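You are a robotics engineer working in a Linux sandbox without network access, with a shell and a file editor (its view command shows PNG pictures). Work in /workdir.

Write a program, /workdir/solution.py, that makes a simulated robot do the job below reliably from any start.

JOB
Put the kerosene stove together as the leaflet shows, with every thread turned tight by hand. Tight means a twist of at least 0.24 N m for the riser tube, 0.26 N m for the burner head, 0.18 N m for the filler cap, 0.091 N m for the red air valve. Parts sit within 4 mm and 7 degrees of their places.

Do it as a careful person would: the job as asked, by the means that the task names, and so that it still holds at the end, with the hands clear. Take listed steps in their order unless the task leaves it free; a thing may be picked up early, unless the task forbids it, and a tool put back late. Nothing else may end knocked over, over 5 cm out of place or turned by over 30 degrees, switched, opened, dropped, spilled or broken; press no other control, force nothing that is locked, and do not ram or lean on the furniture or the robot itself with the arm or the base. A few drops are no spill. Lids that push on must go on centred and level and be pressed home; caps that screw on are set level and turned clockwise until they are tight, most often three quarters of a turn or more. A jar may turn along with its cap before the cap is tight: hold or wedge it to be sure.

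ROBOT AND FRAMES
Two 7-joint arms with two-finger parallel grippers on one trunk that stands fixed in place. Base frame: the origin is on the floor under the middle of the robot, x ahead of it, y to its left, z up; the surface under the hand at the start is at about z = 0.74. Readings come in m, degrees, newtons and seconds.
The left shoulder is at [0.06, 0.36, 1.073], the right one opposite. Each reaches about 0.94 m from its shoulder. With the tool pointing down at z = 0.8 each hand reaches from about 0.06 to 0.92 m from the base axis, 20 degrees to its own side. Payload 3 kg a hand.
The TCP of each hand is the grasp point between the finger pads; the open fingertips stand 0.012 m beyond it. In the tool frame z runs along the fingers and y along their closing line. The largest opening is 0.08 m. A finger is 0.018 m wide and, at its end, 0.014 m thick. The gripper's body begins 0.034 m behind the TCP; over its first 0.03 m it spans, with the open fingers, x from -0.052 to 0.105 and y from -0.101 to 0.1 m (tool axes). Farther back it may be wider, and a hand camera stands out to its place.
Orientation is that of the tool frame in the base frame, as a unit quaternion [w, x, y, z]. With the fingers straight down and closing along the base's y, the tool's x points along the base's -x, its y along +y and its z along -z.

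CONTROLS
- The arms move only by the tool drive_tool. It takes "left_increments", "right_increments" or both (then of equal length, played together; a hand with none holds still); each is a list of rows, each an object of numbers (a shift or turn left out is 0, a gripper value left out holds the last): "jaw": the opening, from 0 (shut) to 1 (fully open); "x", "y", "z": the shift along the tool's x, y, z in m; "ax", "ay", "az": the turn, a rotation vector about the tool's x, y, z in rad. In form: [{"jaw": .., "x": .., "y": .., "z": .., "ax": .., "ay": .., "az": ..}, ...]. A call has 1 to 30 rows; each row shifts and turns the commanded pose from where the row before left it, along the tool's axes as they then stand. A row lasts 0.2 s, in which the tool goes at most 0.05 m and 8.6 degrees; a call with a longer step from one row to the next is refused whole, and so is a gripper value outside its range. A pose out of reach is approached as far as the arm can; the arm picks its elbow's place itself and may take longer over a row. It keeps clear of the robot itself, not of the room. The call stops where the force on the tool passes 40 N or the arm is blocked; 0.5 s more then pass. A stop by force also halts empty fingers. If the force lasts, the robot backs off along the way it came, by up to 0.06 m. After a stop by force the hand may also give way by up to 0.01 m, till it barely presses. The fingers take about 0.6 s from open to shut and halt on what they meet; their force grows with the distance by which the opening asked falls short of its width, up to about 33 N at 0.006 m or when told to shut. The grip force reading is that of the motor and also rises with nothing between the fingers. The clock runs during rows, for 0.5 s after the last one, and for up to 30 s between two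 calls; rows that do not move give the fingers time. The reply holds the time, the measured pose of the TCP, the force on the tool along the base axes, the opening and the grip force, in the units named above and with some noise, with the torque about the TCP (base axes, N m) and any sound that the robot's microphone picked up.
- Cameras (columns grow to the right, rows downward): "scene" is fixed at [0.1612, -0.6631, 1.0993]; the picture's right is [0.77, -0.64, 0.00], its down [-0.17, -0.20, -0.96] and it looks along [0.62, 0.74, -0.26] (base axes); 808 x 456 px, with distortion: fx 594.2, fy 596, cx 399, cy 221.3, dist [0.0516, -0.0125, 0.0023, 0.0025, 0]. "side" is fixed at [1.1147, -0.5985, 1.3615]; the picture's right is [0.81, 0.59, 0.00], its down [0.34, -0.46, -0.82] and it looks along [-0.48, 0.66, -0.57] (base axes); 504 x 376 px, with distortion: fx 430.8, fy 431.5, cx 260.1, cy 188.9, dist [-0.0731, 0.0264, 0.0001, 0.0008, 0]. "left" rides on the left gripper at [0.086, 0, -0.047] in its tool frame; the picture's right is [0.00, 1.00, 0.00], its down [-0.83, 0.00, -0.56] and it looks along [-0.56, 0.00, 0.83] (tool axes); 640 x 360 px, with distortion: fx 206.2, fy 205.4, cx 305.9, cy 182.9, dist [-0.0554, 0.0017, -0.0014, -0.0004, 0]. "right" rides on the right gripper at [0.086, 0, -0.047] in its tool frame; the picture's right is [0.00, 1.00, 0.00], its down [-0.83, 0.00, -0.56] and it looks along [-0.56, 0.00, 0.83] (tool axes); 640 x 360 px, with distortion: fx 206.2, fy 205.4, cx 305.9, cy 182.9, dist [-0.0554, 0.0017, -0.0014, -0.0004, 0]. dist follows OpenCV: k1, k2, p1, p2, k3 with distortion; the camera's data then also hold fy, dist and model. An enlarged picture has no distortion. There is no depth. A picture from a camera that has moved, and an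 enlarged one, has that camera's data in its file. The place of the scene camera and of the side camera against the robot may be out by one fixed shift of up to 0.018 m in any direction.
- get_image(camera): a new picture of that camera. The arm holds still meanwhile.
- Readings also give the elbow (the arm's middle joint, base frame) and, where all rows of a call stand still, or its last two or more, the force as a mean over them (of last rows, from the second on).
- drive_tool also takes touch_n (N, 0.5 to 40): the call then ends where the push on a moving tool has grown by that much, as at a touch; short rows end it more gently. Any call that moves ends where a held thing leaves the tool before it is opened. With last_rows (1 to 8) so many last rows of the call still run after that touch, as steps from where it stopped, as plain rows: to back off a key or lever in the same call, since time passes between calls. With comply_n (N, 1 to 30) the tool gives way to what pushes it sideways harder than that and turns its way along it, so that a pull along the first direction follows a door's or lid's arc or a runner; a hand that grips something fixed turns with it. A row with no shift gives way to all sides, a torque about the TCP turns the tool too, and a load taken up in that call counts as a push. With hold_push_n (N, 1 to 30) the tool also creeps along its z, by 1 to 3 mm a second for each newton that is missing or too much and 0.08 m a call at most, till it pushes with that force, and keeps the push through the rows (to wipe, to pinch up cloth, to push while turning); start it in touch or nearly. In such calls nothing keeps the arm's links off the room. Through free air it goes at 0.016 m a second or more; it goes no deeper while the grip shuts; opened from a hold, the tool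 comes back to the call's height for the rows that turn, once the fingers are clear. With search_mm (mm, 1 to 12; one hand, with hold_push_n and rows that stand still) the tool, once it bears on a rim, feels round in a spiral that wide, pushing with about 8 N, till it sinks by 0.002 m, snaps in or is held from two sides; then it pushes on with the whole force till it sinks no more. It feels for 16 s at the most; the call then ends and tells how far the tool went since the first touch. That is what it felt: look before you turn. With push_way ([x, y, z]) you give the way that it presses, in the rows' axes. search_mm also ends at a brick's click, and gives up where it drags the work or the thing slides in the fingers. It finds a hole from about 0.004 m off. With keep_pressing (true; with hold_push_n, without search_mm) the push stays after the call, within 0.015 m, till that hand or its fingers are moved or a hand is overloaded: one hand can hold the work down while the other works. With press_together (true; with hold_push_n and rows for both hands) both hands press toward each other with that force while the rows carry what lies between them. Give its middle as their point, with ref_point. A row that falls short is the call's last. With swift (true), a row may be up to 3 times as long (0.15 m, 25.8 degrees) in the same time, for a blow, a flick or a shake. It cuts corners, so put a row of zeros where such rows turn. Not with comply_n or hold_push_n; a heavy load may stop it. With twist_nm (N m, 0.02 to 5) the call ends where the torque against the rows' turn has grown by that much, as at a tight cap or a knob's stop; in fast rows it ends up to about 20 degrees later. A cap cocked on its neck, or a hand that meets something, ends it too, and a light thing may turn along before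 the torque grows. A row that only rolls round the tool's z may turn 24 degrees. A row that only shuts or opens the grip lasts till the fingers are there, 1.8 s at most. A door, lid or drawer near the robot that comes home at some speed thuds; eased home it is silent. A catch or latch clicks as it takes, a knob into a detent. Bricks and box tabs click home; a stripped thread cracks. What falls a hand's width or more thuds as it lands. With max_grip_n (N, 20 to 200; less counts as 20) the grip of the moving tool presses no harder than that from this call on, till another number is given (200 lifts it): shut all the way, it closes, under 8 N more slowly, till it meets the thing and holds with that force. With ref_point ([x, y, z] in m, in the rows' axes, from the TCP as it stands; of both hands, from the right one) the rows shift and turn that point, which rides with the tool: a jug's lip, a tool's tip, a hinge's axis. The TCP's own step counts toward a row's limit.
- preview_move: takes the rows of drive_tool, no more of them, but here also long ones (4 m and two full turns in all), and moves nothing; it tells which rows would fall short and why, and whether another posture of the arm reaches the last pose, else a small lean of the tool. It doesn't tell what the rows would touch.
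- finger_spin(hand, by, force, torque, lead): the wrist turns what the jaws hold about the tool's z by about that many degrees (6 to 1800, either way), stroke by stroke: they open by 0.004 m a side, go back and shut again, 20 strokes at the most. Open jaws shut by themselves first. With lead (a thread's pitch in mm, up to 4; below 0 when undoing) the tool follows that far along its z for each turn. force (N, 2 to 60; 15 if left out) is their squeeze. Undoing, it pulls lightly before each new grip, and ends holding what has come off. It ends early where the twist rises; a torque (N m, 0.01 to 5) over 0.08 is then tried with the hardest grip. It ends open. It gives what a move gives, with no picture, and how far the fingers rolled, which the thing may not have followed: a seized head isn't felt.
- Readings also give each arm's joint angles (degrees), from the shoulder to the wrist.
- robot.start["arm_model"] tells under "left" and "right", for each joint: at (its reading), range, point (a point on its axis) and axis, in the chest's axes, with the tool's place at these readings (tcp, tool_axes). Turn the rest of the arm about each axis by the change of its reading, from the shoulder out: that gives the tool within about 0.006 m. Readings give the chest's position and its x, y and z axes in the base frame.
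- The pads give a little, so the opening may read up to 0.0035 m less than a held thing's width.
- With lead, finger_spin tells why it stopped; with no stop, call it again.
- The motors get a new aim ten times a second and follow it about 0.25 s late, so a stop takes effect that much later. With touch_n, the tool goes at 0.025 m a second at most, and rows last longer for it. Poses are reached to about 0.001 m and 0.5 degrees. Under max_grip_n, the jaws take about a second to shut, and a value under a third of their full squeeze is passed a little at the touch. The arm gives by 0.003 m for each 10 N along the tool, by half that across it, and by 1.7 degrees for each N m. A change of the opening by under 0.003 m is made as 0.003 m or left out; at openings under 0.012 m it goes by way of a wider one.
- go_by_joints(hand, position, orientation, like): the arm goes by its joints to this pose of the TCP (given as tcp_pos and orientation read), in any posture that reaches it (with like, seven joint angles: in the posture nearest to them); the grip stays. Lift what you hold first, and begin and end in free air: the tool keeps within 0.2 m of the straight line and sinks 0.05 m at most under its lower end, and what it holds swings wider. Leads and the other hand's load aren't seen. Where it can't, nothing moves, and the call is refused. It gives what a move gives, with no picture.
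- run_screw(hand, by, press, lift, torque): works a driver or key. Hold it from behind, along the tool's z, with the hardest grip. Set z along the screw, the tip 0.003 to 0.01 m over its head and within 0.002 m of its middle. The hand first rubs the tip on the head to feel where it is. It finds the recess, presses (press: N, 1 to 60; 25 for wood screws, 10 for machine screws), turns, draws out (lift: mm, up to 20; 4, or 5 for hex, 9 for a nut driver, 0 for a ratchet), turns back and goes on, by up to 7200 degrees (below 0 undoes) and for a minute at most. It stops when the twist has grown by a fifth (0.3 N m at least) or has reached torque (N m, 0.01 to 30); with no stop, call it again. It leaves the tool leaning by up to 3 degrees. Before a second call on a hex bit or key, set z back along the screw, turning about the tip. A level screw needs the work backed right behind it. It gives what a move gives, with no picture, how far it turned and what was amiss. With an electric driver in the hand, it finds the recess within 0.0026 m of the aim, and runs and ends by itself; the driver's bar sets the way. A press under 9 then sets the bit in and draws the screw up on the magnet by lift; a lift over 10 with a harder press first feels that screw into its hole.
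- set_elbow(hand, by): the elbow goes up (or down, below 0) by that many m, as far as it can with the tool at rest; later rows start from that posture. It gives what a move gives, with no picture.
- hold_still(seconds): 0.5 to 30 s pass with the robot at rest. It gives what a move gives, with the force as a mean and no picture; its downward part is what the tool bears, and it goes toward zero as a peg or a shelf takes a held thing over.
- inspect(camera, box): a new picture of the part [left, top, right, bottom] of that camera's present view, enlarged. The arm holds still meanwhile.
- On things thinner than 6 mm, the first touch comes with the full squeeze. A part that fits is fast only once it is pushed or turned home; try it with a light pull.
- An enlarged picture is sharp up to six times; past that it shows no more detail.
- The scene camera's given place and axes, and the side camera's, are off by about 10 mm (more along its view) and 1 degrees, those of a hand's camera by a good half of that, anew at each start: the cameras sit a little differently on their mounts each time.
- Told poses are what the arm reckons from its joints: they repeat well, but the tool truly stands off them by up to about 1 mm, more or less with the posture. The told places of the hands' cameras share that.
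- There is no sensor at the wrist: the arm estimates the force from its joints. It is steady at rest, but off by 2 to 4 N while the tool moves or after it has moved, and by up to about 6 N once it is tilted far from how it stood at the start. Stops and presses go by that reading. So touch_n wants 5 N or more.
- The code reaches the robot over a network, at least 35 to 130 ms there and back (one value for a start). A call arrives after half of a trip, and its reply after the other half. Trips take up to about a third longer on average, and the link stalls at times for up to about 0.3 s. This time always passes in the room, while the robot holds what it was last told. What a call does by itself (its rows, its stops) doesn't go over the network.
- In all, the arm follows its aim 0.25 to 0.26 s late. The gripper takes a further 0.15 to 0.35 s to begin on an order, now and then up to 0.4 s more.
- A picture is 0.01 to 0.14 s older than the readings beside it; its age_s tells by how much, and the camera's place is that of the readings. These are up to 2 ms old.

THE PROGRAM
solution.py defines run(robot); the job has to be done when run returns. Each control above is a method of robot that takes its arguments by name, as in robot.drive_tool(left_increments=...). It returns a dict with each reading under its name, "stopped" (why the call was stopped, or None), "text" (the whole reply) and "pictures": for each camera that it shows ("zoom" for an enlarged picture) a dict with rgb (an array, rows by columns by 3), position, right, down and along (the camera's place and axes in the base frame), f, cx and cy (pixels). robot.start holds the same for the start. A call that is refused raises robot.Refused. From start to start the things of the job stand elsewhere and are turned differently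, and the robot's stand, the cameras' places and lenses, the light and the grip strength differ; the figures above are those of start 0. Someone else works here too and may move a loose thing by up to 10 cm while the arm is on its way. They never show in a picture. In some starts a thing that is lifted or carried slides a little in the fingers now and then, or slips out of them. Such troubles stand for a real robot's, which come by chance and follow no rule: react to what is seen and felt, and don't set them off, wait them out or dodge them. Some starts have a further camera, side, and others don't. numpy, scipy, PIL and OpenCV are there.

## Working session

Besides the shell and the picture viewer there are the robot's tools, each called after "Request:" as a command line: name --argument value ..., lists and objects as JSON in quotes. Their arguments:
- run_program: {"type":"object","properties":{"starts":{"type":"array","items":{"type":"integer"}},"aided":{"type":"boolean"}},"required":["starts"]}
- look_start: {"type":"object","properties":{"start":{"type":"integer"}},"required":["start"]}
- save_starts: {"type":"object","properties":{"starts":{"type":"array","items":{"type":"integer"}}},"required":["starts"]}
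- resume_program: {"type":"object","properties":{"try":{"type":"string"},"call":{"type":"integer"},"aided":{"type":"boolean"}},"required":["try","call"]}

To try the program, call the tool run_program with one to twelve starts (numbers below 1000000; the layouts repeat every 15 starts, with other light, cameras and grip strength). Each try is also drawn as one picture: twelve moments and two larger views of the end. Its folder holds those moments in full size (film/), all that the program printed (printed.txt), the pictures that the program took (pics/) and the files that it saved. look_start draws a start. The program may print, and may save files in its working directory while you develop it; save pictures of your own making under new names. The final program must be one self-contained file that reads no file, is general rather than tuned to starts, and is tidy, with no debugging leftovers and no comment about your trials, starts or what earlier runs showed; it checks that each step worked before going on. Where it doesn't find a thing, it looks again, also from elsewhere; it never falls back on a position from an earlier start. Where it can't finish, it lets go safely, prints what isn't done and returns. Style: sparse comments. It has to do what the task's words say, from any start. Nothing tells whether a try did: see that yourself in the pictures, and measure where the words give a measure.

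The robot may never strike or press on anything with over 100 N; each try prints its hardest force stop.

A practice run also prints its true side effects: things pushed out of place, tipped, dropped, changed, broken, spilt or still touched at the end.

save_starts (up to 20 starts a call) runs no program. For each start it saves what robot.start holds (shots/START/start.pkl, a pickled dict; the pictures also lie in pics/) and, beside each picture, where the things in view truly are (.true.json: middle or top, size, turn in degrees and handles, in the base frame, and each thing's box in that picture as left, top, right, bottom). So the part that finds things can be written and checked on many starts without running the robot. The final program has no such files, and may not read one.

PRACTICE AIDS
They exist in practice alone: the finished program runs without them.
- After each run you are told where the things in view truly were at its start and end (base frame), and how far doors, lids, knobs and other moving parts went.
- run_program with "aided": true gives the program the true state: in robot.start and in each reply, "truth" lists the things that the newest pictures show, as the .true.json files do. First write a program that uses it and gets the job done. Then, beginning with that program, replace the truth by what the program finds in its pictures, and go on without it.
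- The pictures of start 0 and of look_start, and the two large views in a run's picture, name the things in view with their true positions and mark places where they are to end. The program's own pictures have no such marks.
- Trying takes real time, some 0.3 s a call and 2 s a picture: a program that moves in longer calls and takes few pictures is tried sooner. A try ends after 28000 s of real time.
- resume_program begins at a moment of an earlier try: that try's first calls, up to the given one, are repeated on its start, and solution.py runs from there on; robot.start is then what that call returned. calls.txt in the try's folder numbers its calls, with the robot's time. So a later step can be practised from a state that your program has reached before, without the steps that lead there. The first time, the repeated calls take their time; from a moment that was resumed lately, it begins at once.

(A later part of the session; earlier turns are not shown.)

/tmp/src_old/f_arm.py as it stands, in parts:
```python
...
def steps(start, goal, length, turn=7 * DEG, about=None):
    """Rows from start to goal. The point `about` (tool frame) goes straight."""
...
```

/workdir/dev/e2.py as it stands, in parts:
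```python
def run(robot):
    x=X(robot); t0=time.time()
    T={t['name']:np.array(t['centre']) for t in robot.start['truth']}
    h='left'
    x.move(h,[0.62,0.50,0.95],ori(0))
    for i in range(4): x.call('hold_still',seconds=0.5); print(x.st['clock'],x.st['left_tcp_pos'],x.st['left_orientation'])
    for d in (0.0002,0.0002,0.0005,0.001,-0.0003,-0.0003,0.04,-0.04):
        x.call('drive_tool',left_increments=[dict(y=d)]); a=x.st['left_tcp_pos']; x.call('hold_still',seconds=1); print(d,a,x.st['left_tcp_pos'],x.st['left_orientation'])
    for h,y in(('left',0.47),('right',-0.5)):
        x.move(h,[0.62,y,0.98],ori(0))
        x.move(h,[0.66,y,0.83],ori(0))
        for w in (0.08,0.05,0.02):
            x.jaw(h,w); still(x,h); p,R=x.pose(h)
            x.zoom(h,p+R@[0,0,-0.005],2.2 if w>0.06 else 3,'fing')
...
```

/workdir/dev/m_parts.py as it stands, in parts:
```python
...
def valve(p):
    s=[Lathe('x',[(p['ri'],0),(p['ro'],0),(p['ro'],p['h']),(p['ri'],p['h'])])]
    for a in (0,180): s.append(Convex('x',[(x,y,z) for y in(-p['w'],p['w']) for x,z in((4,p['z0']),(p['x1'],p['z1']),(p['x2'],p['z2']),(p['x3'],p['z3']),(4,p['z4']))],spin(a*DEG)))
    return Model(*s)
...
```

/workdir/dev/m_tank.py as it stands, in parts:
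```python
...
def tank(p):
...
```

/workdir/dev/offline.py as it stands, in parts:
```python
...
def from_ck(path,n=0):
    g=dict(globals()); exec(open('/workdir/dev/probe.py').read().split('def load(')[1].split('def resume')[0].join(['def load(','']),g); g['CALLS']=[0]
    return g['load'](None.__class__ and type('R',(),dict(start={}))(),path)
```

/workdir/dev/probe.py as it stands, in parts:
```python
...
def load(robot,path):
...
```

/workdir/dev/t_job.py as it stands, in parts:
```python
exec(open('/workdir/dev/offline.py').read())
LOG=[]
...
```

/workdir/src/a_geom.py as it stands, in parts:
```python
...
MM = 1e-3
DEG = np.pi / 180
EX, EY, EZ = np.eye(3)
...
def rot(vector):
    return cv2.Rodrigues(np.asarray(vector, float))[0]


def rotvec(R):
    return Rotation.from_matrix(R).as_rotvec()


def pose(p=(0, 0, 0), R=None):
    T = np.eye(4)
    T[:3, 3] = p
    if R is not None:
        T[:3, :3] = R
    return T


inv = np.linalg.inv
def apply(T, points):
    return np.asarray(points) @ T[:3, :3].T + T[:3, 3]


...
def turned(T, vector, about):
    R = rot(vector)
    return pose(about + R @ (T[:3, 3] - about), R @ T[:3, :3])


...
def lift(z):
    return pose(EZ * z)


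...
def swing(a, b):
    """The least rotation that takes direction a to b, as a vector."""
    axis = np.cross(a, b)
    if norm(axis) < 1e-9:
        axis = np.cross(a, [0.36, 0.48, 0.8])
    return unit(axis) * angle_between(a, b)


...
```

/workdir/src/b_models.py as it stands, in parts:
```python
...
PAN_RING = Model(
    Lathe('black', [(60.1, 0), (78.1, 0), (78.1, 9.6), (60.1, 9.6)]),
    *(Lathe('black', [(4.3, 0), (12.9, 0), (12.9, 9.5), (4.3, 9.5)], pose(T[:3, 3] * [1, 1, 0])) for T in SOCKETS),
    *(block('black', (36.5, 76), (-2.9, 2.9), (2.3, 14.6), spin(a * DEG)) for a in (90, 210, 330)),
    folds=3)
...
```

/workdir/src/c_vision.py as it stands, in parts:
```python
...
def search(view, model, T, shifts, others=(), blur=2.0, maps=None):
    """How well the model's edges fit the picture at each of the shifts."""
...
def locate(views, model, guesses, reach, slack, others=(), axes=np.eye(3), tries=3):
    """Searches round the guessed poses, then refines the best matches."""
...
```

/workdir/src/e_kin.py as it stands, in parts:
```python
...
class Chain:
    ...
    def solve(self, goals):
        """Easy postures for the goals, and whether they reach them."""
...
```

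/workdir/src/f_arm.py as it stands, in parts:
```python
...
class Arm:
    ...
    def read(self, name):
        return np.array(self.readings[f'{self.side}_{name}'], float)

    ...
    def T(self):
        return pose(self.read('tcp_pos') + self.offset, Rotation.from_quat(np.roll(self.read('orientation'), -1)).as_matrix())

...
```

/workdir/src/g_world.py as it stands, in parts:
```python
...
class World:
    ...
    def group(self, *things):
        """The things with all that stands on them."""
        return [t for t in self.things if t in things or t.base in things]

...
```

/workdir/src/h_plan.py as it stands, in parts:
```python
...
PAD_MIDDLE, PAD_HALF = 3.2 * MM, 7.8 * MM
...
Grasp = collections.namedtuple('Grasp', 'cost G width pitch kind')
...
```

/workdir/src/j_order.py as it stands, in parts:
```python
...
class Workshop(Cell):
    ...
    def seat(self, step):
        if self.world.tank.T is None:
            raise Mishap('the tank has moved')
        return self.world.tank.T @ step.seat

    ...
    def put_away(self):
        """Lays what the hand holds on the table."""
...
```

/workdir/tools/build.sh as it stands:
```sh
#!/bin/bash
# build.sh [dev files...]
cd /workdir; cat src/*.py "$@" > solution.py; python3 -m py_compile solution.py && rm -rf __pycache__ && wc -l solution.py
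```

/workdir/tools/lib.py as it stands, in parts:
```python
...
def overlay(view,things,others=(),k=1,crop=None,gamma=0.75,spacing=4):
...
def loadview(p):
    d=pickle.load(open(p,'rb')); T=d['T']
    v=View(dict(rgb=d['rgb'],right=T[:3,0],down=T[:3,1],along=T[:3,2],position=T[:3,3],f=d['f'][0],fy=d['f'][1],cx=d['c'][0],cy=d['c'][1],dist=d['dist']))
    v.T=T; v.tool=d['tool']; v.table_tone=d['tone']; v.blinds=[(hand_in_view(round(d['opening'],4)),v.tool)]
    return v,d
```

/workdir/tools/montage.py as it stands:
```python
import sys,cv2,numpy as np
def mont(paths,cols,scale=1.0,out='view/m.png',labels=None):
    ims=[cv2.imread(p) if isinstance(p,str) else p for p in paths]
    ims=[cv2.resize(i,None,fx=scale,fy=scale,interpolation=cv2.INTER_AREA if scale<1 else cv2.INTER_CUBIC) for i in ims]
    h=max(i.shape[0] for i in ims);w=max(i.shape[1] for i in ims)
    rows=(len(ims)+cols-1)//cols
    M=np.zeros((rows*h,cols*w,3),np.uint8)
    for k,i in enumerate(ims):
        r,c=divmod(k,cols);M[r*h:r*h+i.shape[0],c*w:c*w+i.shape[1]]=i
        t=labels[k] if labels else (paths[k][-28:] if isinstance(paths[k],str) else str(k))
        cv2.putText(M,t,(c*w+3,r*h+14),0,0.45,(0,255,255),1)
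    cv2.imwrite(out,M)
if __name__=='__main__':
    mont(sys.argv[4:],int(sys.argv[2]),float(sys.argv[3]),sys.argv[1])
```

```bash
cd /workdir && grep -E "take (air valve|inner)|slipped|STOP|blob.*(valve|inner)|gripped" runs/029_start72/log.txt | cut -c1-170 | tail -22; for d in runs/02[589]_start*; do awk -v d=$d '/take air valve/{t=$0} /in hand air/{f=1} f&&/inserted|searched/{printf "%s %s %s; ",$3,$4,($3=="searched"?$5" "$6:"")} /fitted air/&&f{f=0} END{print d}' $d/log.txt; done | cut -c1-200
```

```text
#181 292s/566 slipped inner flame cap 0.0 
#181 292s/566 MISHAP the inner flame cap slipped out of the fingers 
#188 301s/576 blob [851.31 -52.04] 69 ('inner flame cap', 1.72, ([851.21, -50.72, 746.67]), 0) 
#194 308s/594 take inner flame cap right 2.2 pitch -20 [1.09 0. 20.11] lean 20 20 goal [615. 135. 740.] 0 
#208 340s/621 gripped 19.8 21.0 28.3 [1.2 -1.6 0.3] 
#235 386s/690 gripped 19.8 21.0 28.1 [-1. -1.4 0.2] 
#265 424s/741 gripped 31.9 32.7 27.8 [-1.4 -1.9 0. ] 
#281 448s/789 STOP drive_tool stopped in row 2 (right hand): it sank and bears again, or is held from two sides; the commanded pose is now the measured one 
#296 464s/808 gripped 33.0 32.7 28.5 [-0.7 -1.2 -0.8] 
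#387 609s/1049 take air valve left 4.45 pitch -100 [0. 10.15 12.94] lean 10 10 goal [776.08 368.2 745.78] 90 
#407 642s/1079 gripped 27.2 27.7 28.2 [1.6 -0.3 3.3] 
#419 661s/1110 take air valve left 2.06 pitch -80 [0. 10.15 14.06] lean 11 80 goal [687.49 -204.26 856.45] 0 
#433 679s/1128 gripped 26.7 27.7 28.3 [1.6 -0.6 0. ] 
#448 704s/1171 STOP drive_tool stopped in row 5 (left hand): the held thing left the tool; the commanded pose is now the measured one heard: thud 
#450 707s/1176 slipped air valve 0.0 
#450 707s/1176 MISHAP the air valve slipped out of the fingers 
#462 721s/1192 blob [936.55 -71.85] 69 ('air valve', 1.71, ([941.49, -71.83, 745.56]), 90) 
#471 731s/1204 blob [936.47 -72.06] 69 ('air valve', 1.72, ([941.7 , -72.12, 745.64]), 90) 
#480 741s/1215 blob [936.06 -70.88] 68 ('air valve', 1.71, ([941.52, -71.75, 745.55]), 90) 
#489 752s/1227 blob [937.36 -71.77] 72 ('air valve', 1.69, ([941.73, -72.08, 745.7 ]), 90) 
#498 764s/1239 blob [936.19 -71.38] 69 ('air valve', 1.72, ([941.24, -71.57, 745.77]), 90) 
#507 772s/1249 blob [937.71 -71.76] 72 ('air valve', 1.71, ([941.51, -71.68, 745.52]), 90) 
inserted -0.2 ; runs/025_start49
inserted 7.0 ; searched 2.3 [5.16 4.27; runs/025_start51
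inserted 0.8 ; runs/025_start53
inserted 1.5 ; runs/025_start54
inserted 4.3 ; searched 2.8 [0.61 -3.26; inserted 4.3 ; searched 3.2 [1.03 -0.09; inserted 2.9 ; searched 2.8 [1.9 -2.88; runs/025_start55
inserted 5.4 ; searched -0.3 [-3.01 3.85; runs/025_start56
inserted 5.7 ; searched 0.7 [-0.44 -0.11; runs/025_start57
inserted 0.0 ; runs/025_start58
inserted -0.0 ; runs/028_start51
inserted -1.2 ; runs/028_start55
inserted -1.2 ; runs/028_start57
inserted -0.9 ; runs/028_start61
inserted 1.0 ; runs/028_start63
inserted 2.5 ; inserted 0.4 ; inserted 0.9 ; runs/028_start64
inserted -0.8 ; runs/028_start67
inserted -0.8 ; runs/028_start68
inserted -0.6 ; runs/029_start60
inserted -1.2 ; runs/029_start61
inserted 6.4 ; searched 1.2 [-5.41 -1.5; runs/029_start62
inserted 0.5 ; runs/029_start63
inserted -0.2 ; runs/029_start65
inserted -0.9 ; runs/029_start66
inserted -1.7 ; runs/029_start69
inserted -1.1 ; runs/029_start70
inserted -1.2 ; runs/029_start71
inserted 1.5 ; runs/029_start72
inserted -0.8 ; runs/029_start73
inserted -1.2 ; runs/029_start74
```

```bash
cd /workdir && ls runs/029_start74/film runs/029_start74/pics | head -30; python3 tools/montage.py view/a.png 3 0.66 runs/029_start66/v/122.jpg runs/029_start74/v/26.jpg runs/029_start74/v/28.jpg runs/029_start62/v/26.jpg runs/029_start62/v/27.jpg runs/029_start71/v/105.jpg; sed -n '/^#252 /,/^#258/p' runs/029_start62/log.txt | cut -c1-150;  sed -n '/^#433 /,/^#450/p' runs/029_start72/log.txt | cut -c1-150; sed -n 434,449p runs/029_start72/calls.txt | tr '\n' ';'
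```

```text
runs/029_start74/film:
00_0s.png
01_27s.png
02_49s.png
03_71s.png
04_113s.png
05_140s.png
06_168s.png
07_209s.png
08_275s.png
09_347s.png
10_432s.png
11_526s.png

runs/029_start74/pics:
000_left.json
000_left.png
000_right.json
000_right.png
000_scene.json
000_scene.png
000_side.json
000_side.png
003_zoom.json
003_zoom.png
006_zoom.json
006_zoom.png
007_zoom.json
007_zoom.png
011_zoom.json
#252 381s/720 in hand air valve 0.35 0.35 [-0.6 -0.11 -0.1 ] [-0.13 0.72 0.7 ] [v26]
#254 381s/729 tank 0.49 [-0.25 1.58 -2.42] [0.27 0.89 -0.55] [710.56 50.53 738.5 ] [v27]
#258 392s/737 above [-0.09 0.15 -0.1 ] [-3.3 1.2 0.9] 
#433 679s/1128 gripped 26.7 27.7 28.3 [1.6 -0.6 0. ] 
#440 689s/1150 in hand air valve 0.43 0.46 [0.36 0.23 0.15] [-0.18 1.51 -0.99] [v44]
#442 689s/1159 tank 0.51 [-0.14 -0.28 -1.41] [-0.38 -0.12 -0.19] [655.23 -160.22 738.99] [v45]
#447 702s/1169 above [-0.31 -0.34 0.89] [2.7 -3.7 2.7] 
#448 704s/1171 STOP drive_tool stopped in row 5 (left hand): the held thing left the tool; the commanded pose is now the measured one heard: thud 
#449 705s/1173 inserted 1.5 [0.43 0.59 1.49] [3.8 -4. 4.6] 
#450 707s/1176 slipped air valve 0.0 
434 680.7 s drive_tool;435 682.0 s go_by_joints;436 683.8 s go_by_joints;437 686.5 s go_by_joints;438 688.1 s go_by_joints;439 689.3 s drive_tool;440 689.4 s inspect;441 695.5 s inspect;442 695.6 s get_image;443 697.6 s drive_tool;444 698.8 s drive_tool;445 700.0 s drive_tool;446 701.2 s drive_tool;447 702.4 s drive_tool;448 704.0 s drive_tool;449 705.2 s drive_tool;
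```

View /workdir/view/a.png

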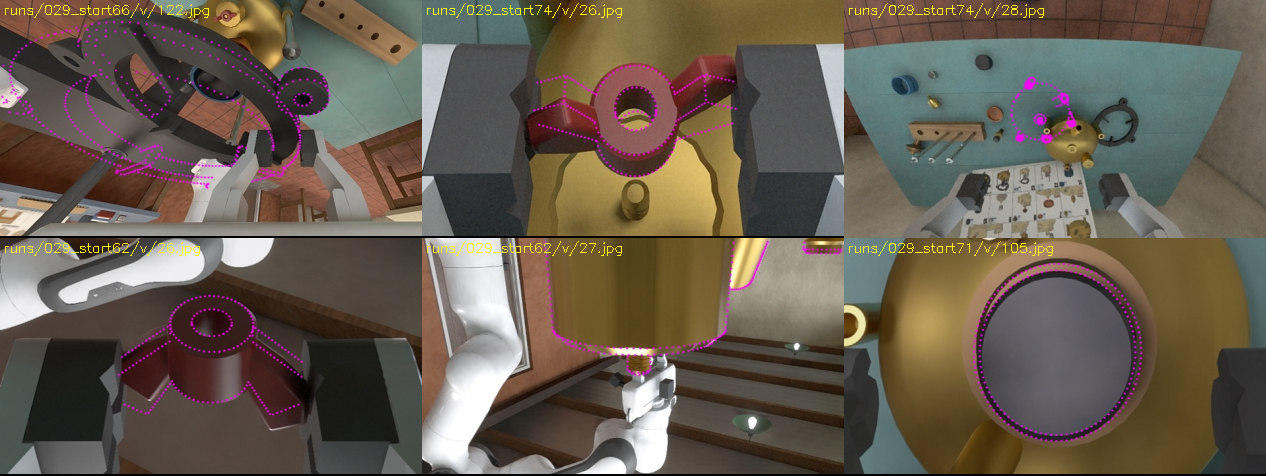

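```bash
cd /workdir && ls runs/029_start74/ck | sort -n | tr '\n' ' '; cat > /tmp/t.py <<'E'
exec(open('/workdir/dev/offline.py').read())
job=from_ck('runs/029_start74/ck/212.pkl'); arm=job.arms['left']; w=job.world; job.arm=arm
v,D=loadview('runs/029_start74/v/26.pkl'); v2,D2=loadview('runs/029_start74/v/27.pkl')
w.tank.T=D2['things'][0]; job.grip=inv(v.tool)@D['things'][0]; job.held=w.valve; w.valve.T=D['things'][0]
step=job.steps[w.valve]; seat=job.seat(step)@lift(step.travel-1.2*MM)
R=rot(swing(w.valve.T[:3,2],seat[:3,2]))@w.valve.T[:3,:3]; T=pose(seat[:3,3],R)@inv(job.grip); print(T)
q,ok=arm.chain.solve([T]); print(q/DEG,ok)
r=arm.readings; r['left_joint angles']=q[0]/DEG; r['left_tcp_pos']=T[:3,3]; r['left_orientation']=np.roll(Rotation.from_matrix(T[:3,:3]).as_quat(),1); r['left_opening']=0.011
job.grasp=Grasp(0,inv(job.grip),0.0277,0,0); job.width=.011
def go(goal,qq):
    print('go',goal[:3,3]/MM,goal[:3,2],qq/DEG); r['left_joint angles']=qq/DEG
arm.go=go; job.check=lambda s:None
job.measure_grip=lambda:sys.exit()
job.put_away()
E
python3 /tmp/t.py
```

```text
0.pkl 7.pkl 14.pkl 54.pkl 64.pkl 102.pkl 132.pkl 212.pkl 349.pkl [[-0.05 -0.98 -0.22  0.8 ]
 [-0.16  0.22 -0.96  0.14]
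 [ 0.99 -0.01 -0.17  0.87]
 [ 0.    0.    0.    1.  ]]
[[-8.9  80.91 25.88 39.78 51.12 88.71 62.65]] [ True]
go [796.16 143.   988.84] [-0.22 -0.96 -0.17] [-12.41  65.1   27.34  53.03  53.65  87.72  66.44]
go [716.32  -6.81 936.82] [-0.37 -0.51 -0.78] [ 12.67  55.32  13.65  57.75  26.8   79.54 -53.12]
go [ 664.6  -107.72  988.84] [ 0.01 -0.01 -1.  ] [  37.76   45.54   -0.03   62.47   -0.05   71.36 -172.68]
go [ 664.6  -107.72  785.82] [ 0.01 -0.01 -1.  ] [  37.76   60.97   -0.03   65.54   -0.06   52.87 -172.66]
```

```bash
cd /workdir && cat > /tmp/t2.py <<'E'
exec(open('/workdir/tools/lib.py').read())
v,D=loadview('runs/029_start66/v/122.pkl'); T0=D['things'][0]; tool=v.tool; pads=apply(tool,EZ*PAD_MIDDLE)
g=[turned(T0,tool[:3,1]*a*DEG,pads) for a in range(-70,71,2)]
T,e=locate([v],PAN_RING,g,[9*MM,0,9*MM],[4*MM,2*MM,4*MM,.1,.05,.1],[],tool[:3,:3],tries=5)
print(e,rotvec(T[:3,:3]@T0[:3,:3].T)@tool[:3,:3]/DEG,(T-T0)[:3,3]@tool[:3,:3]/MM, tool[:3,3], apply(T,PAN_RING.cloud)[:,2].min())
cv2.imwrite('view/a.png',overlay(v,[(PAN_RING,T)]))
E
python3 /tmp/t2.py; python3 - <<'E'
import re,glob
for f in sorted(glob.glob('/workdir/runs/029_start*/log.txt')):
    out=[]
    for l in open(f):
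        m=re.search(r'in hand (.*?) ([\d.]+) ([\d.]+) \[(.*?)\] \[(.*?)\]',l)
        if m and 'leg' not in l:
            t=[float(x) for x in m.group(4).split()]; r=[float(x) for x in m.group(5).split()]
            if max(map(abs,t))>2 or max(abs(r[0]),abs(r[1]))>3: out.append(f"{m.group(1)[:8]} t{[round(x) for x in t]} r{[round(x) for x in r]}".replace(', ',','))
        m=re.search(r'\d slipped (.*)',l)
        if m: out.append('SLIP '+m.group(1))
    print(f[14:25],'; '.join(out))
E
sed -n '/take pan ring/,/slipped/p' runs/029_start66/log.txt | head -3; sed -n 974,982p runs/029_start66/calls.txt | tr '\n' ';'; grep " tank 0" runs/029_start66/log.txt | tail -2
```

```text
0.18797225419324048 [-1.08 32.06 -2.93] [ 6.57  0.15 -3.26] [ 0.71 -0.07  1.  ] 0.9290642179092776
029_start60 SLIP riser tube 0.0 ; outer fl t[3,0,1] r[0,1,0]; pan ring t[0,0,2] r[-2,0,0]
029_start61 SLIP spirit cup 0.0 ; SLIP pan ring 0.0 
029_start62 SLIP air valve 11.2 ; air valv t[-1,-1,-1] r[0,5,0]; air valv t[-2,0,3] r[0,0,0]
029_start63 
029_start65 pan ring t[1,0,2] r[-2,1,0]
029_start66 SLIP pan ring 0.0 
029_start69 riser tu t[1,0,2] r[0,5,1]
029_start70 
029_start71 SLIP leg 1 0.0 ; SLIP out of the fingers 
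029_start72 burner h t[-4,0,3] r[0,-1,0]; SLIP inner flame cap 0.0 ; SLIP air valve 0.0 
029_start73 riser tu t[1,0,2] r[0,5,0]; pan ring t[0,0,2] r[-2,1,0]
029_start74 SLIP air valve 10.9 ; SLIP air valve 0.0 
#960 1477s/2455 take pan ring left 0.88 pitch 0 [69.1 -0. 14.8] lean 0 0 goal [653.64 -29.33 941.49] 0 
#971 1492s/2466 measure pan ring 0.74 0.75 [-1.03 0. 0.94] [737.8 283.89 740.71] [v121]
#973 1496s/2469 at grasp [-0.41 0.05 -0.16] [0. -0.1 0.9] 
974 1497.0 s drive_tool;975 1498.6 s drive_tool;976 1500.0 s go_by_joints;977 1501.8 s go_by_joints;978 1503.9 s go_by_joints;979 1504.8 s go_by_joints;980 1506.0 s drive_tool;981 1506.1 s inspect;982 1508.3 s go_by_joints;#1194 1745s/2737 tank 0.49 [-1.02 0.61 -0.58] [-0.06 0.05 0.18] [652.88 -26.27 738.75] [v125]
#1298 1859s/2848 tank 0.4 [0.98 -0.52 0.62] [0.04 -0.09 -0.2 ] [653.85 -26.79 739.37] [v127]
```

```bash
cd /workdir && cat > dev/r.py <<'E'


def run(robot):
    job=load(robot,'/workdir/runs/029_start74/ck/212.pkl'); arm=job.arms['left']; w=job.world; job.arm=arm
    arm.readings.update(robot.start)
    D=pickle.load(open('/workdir/runs/029_start74/v/26.pkl','rb')); D2=pickle.load(open('/workdir/runs/029_start74/v/27.pkl','rb'))
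    w.tank.T=D2['things'][0]; job.grip=inv(D['tool'])@D['things'][0]; job.held=w.valve; w.valve.T=D['things'][0]
    job.grasp=Grasp(0,inv(job.grip),0.0277,0,0); job.width=.011
    print(arm.T[:3,3]/MM,arm.q/DEG,arm.read('ft_force'))
    def show():
        r=robot.get_image(camera='scene'); print([(t['name'],t['centre'],t['tilt']) for t in r['truth'] if t['name'] in('stove tank','red air valve')])
    show()
    go=arm.go
    def logged(T,q):
        print('go',T[:3,3]/MM,q/DEG); s=go(T,q); print('   ->',s,arm.T[:3,3]/MM,arm.q/DEG,arm.read('ft_force'),arm.opening); show(); return s
    arm.go=logged
    try: job.put_away()
    except Mishap as m: print(m)
E
tools/build.sh dev/rec.py dev/probe.py dev/r.py
```

```text
2236 solution.py
```

Request:
resume_program --try "029_start74" --call 267 --aided true

```text
start 74: the program ran to its end; ended at 410 s after 4 calls; force stops 0; side effects: none; picture: runs/030_start74/film.png
truly, at the start (base frame, m): stove tank middle [0.745, 0.126, 0.798], turned 167.0 degrees; fuel strainer middle [0.568, 0.196, 0.751], turned 146.0 degrees; pump plunger middle [0.822, -0.014, 0.772], turned -56.0 degrees; copper spirit cup middle [0.76, -0.025, 0.746], turned 10.0 degrees; inner flame cap middle [0.638, -0.192, 0.747], turned -145.0 degrees; outer flame cap middle [0.609, -0.032, 0.753], turned 50.0 degrees; wind guard middle [0.664, -0.283, 0.757], turned -98.0 degrees; stove leg middle [0.82, -0.095, 0.828], turned -90.0 degrees; stove leg middle [0.82, -0.14, 0.828], turned -90.0 degrees; stove leg middle [0.82, -0.185, 0.828], turned -90.0 degrees; pan ring middle [0.799, 0.359, 0.747], turned -92.0 degrees; filler cap middle [0.728, 0.521, 0.756], turned -38.0 degrees; red air valve middle [0.622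, 0.319, 0.746], turned -82.0 degrees; riser tube middle [0.716, -0.213, 0.753], turned -150.0 degrees; burner head middle [0.879, -0.329, 0.764], turned 123.0 degrees; parts block middle [0.82, -0.195, 0.753], turned -90.0 degrees
truly, at the end (base frame, m): stove tank middle [0.829, 0.225, 0.803], turned -152.0 degrees; fuel strainer middle [0.863, 0.26, 0.843], turned 84.0 degrees; pump plunger middle [0.822, -0.014, 0.772], turned -56.0 degrees; copper spirit cup middle [0.76, -0.025, 0.746], turned 10.0 degrees; inner flame cap middle [0.638, -0.192, 0.747], turned -145.0 degrees; outer flame cap middle [0.609, -0.032, 0.753], turned 50.0 degrees; wind guard middle [0.664, -0.283, 0.757], turned -98.0 degrees; stove leg middle [0.82, -0.095, 0.828], turned -90.0 degrees; stove leg middle [0.82, -0.14, 0.828], turned -90.0 degrees; stove leg middle [0.82, -0.185, 0.828], turned -90.0 degrees; pan ring middle [0.794, 0.37, 0.747], turned -95.0 degrees; filler cap middle [0.863, 0.26, 0.851], turned -165.0 degrees; red air valve middle [0.638, 0.059, 0.748], turned 156.0 degrees; riser tube middle [0.716, -0.213, 0.753], turned -150.0 degrees; burner head middle [0.879, -0.329, 0.764], turned 123.0 degrees; kerosene stove leaflet middle [1.064, 0.069, 0.873], turned -81.0 degrees
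[795.48 142.92 869.66] [-8.8 81.6 26.2 38.7 51.1 89.  62.8] [-3.3  1.1 -1.1]
[('stove tank', [0.745, 0.127, 0.798], 0), ('red air valve', [0.795, 0.134, 0.864], 0)]
go [797.22 142.92 989.29] [-12.46  65.48  27.62  52.56  53.7   87.78  66.39]
   -> stopped (left hand): the held thing left the tool; the commanded pose is now the measured one [798.18 143.02 994.86] [-12.5  65.4  28.   52.1  53.3  87.6  66.8] [ 0.9  0.2 -0.5] 0.0
[('stove tank', [0.829, 0.225, 0.803], 4), ('red air valve', [0.646, 0.054, 0.752], 42)]
the air valve slipped out of the fingers
```

```bash
cd /workdir && ls && wc -l src/*.py dev/*.py
```

```text
bak
dev
pics
runs
shots
solution.py
src
start0
tools
view
   284 src/a_geom.py
    97 src/b_models.py
   272 src/c_vision.py
    99 src/e_kin.py
   138 src/f_arm.py
   235 src/g_world.py
   236 src/h_plan.py
   286 src/i_cell.py
   240 src/j_order.py
   260 src/k_job.py
    38 dev/colors.py
    22 dev/e1.py
    45 dev/e2.py
    42 dev/e3.py
    35 dev/e4.py
    21 dev/e5.py
    22 dev/e6.py
    38 dev/e7.py
    23 dev/e8.py
    22 dev/labels.py
    15 dev/m_arm.py
    33 dev/m_cal.py
    20 dev/m_fing.py
    10 dev/m_hand.py
    62 dev/m_parts.py
    38 dev/m_tank.py
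    32 dev/offline.py
    46 dev/probe.py
    18 dev/r.py
    25 dev/rec.py
     5 dev/t_grasp.py
    43 dev/t_job.py
    10 dev/t_leaf.py
    17 dev/t_leg.py
    13 dev/t_map.py
    13 dev/t_plan0.py
    14 dev/t_plan1.py
    15 dev/t_plan2.py
    37 dev/t_survey.py
     7 dev/v1.py
    67 dev/x_base.py
    75 dev/x_say.py
  3070 total
```

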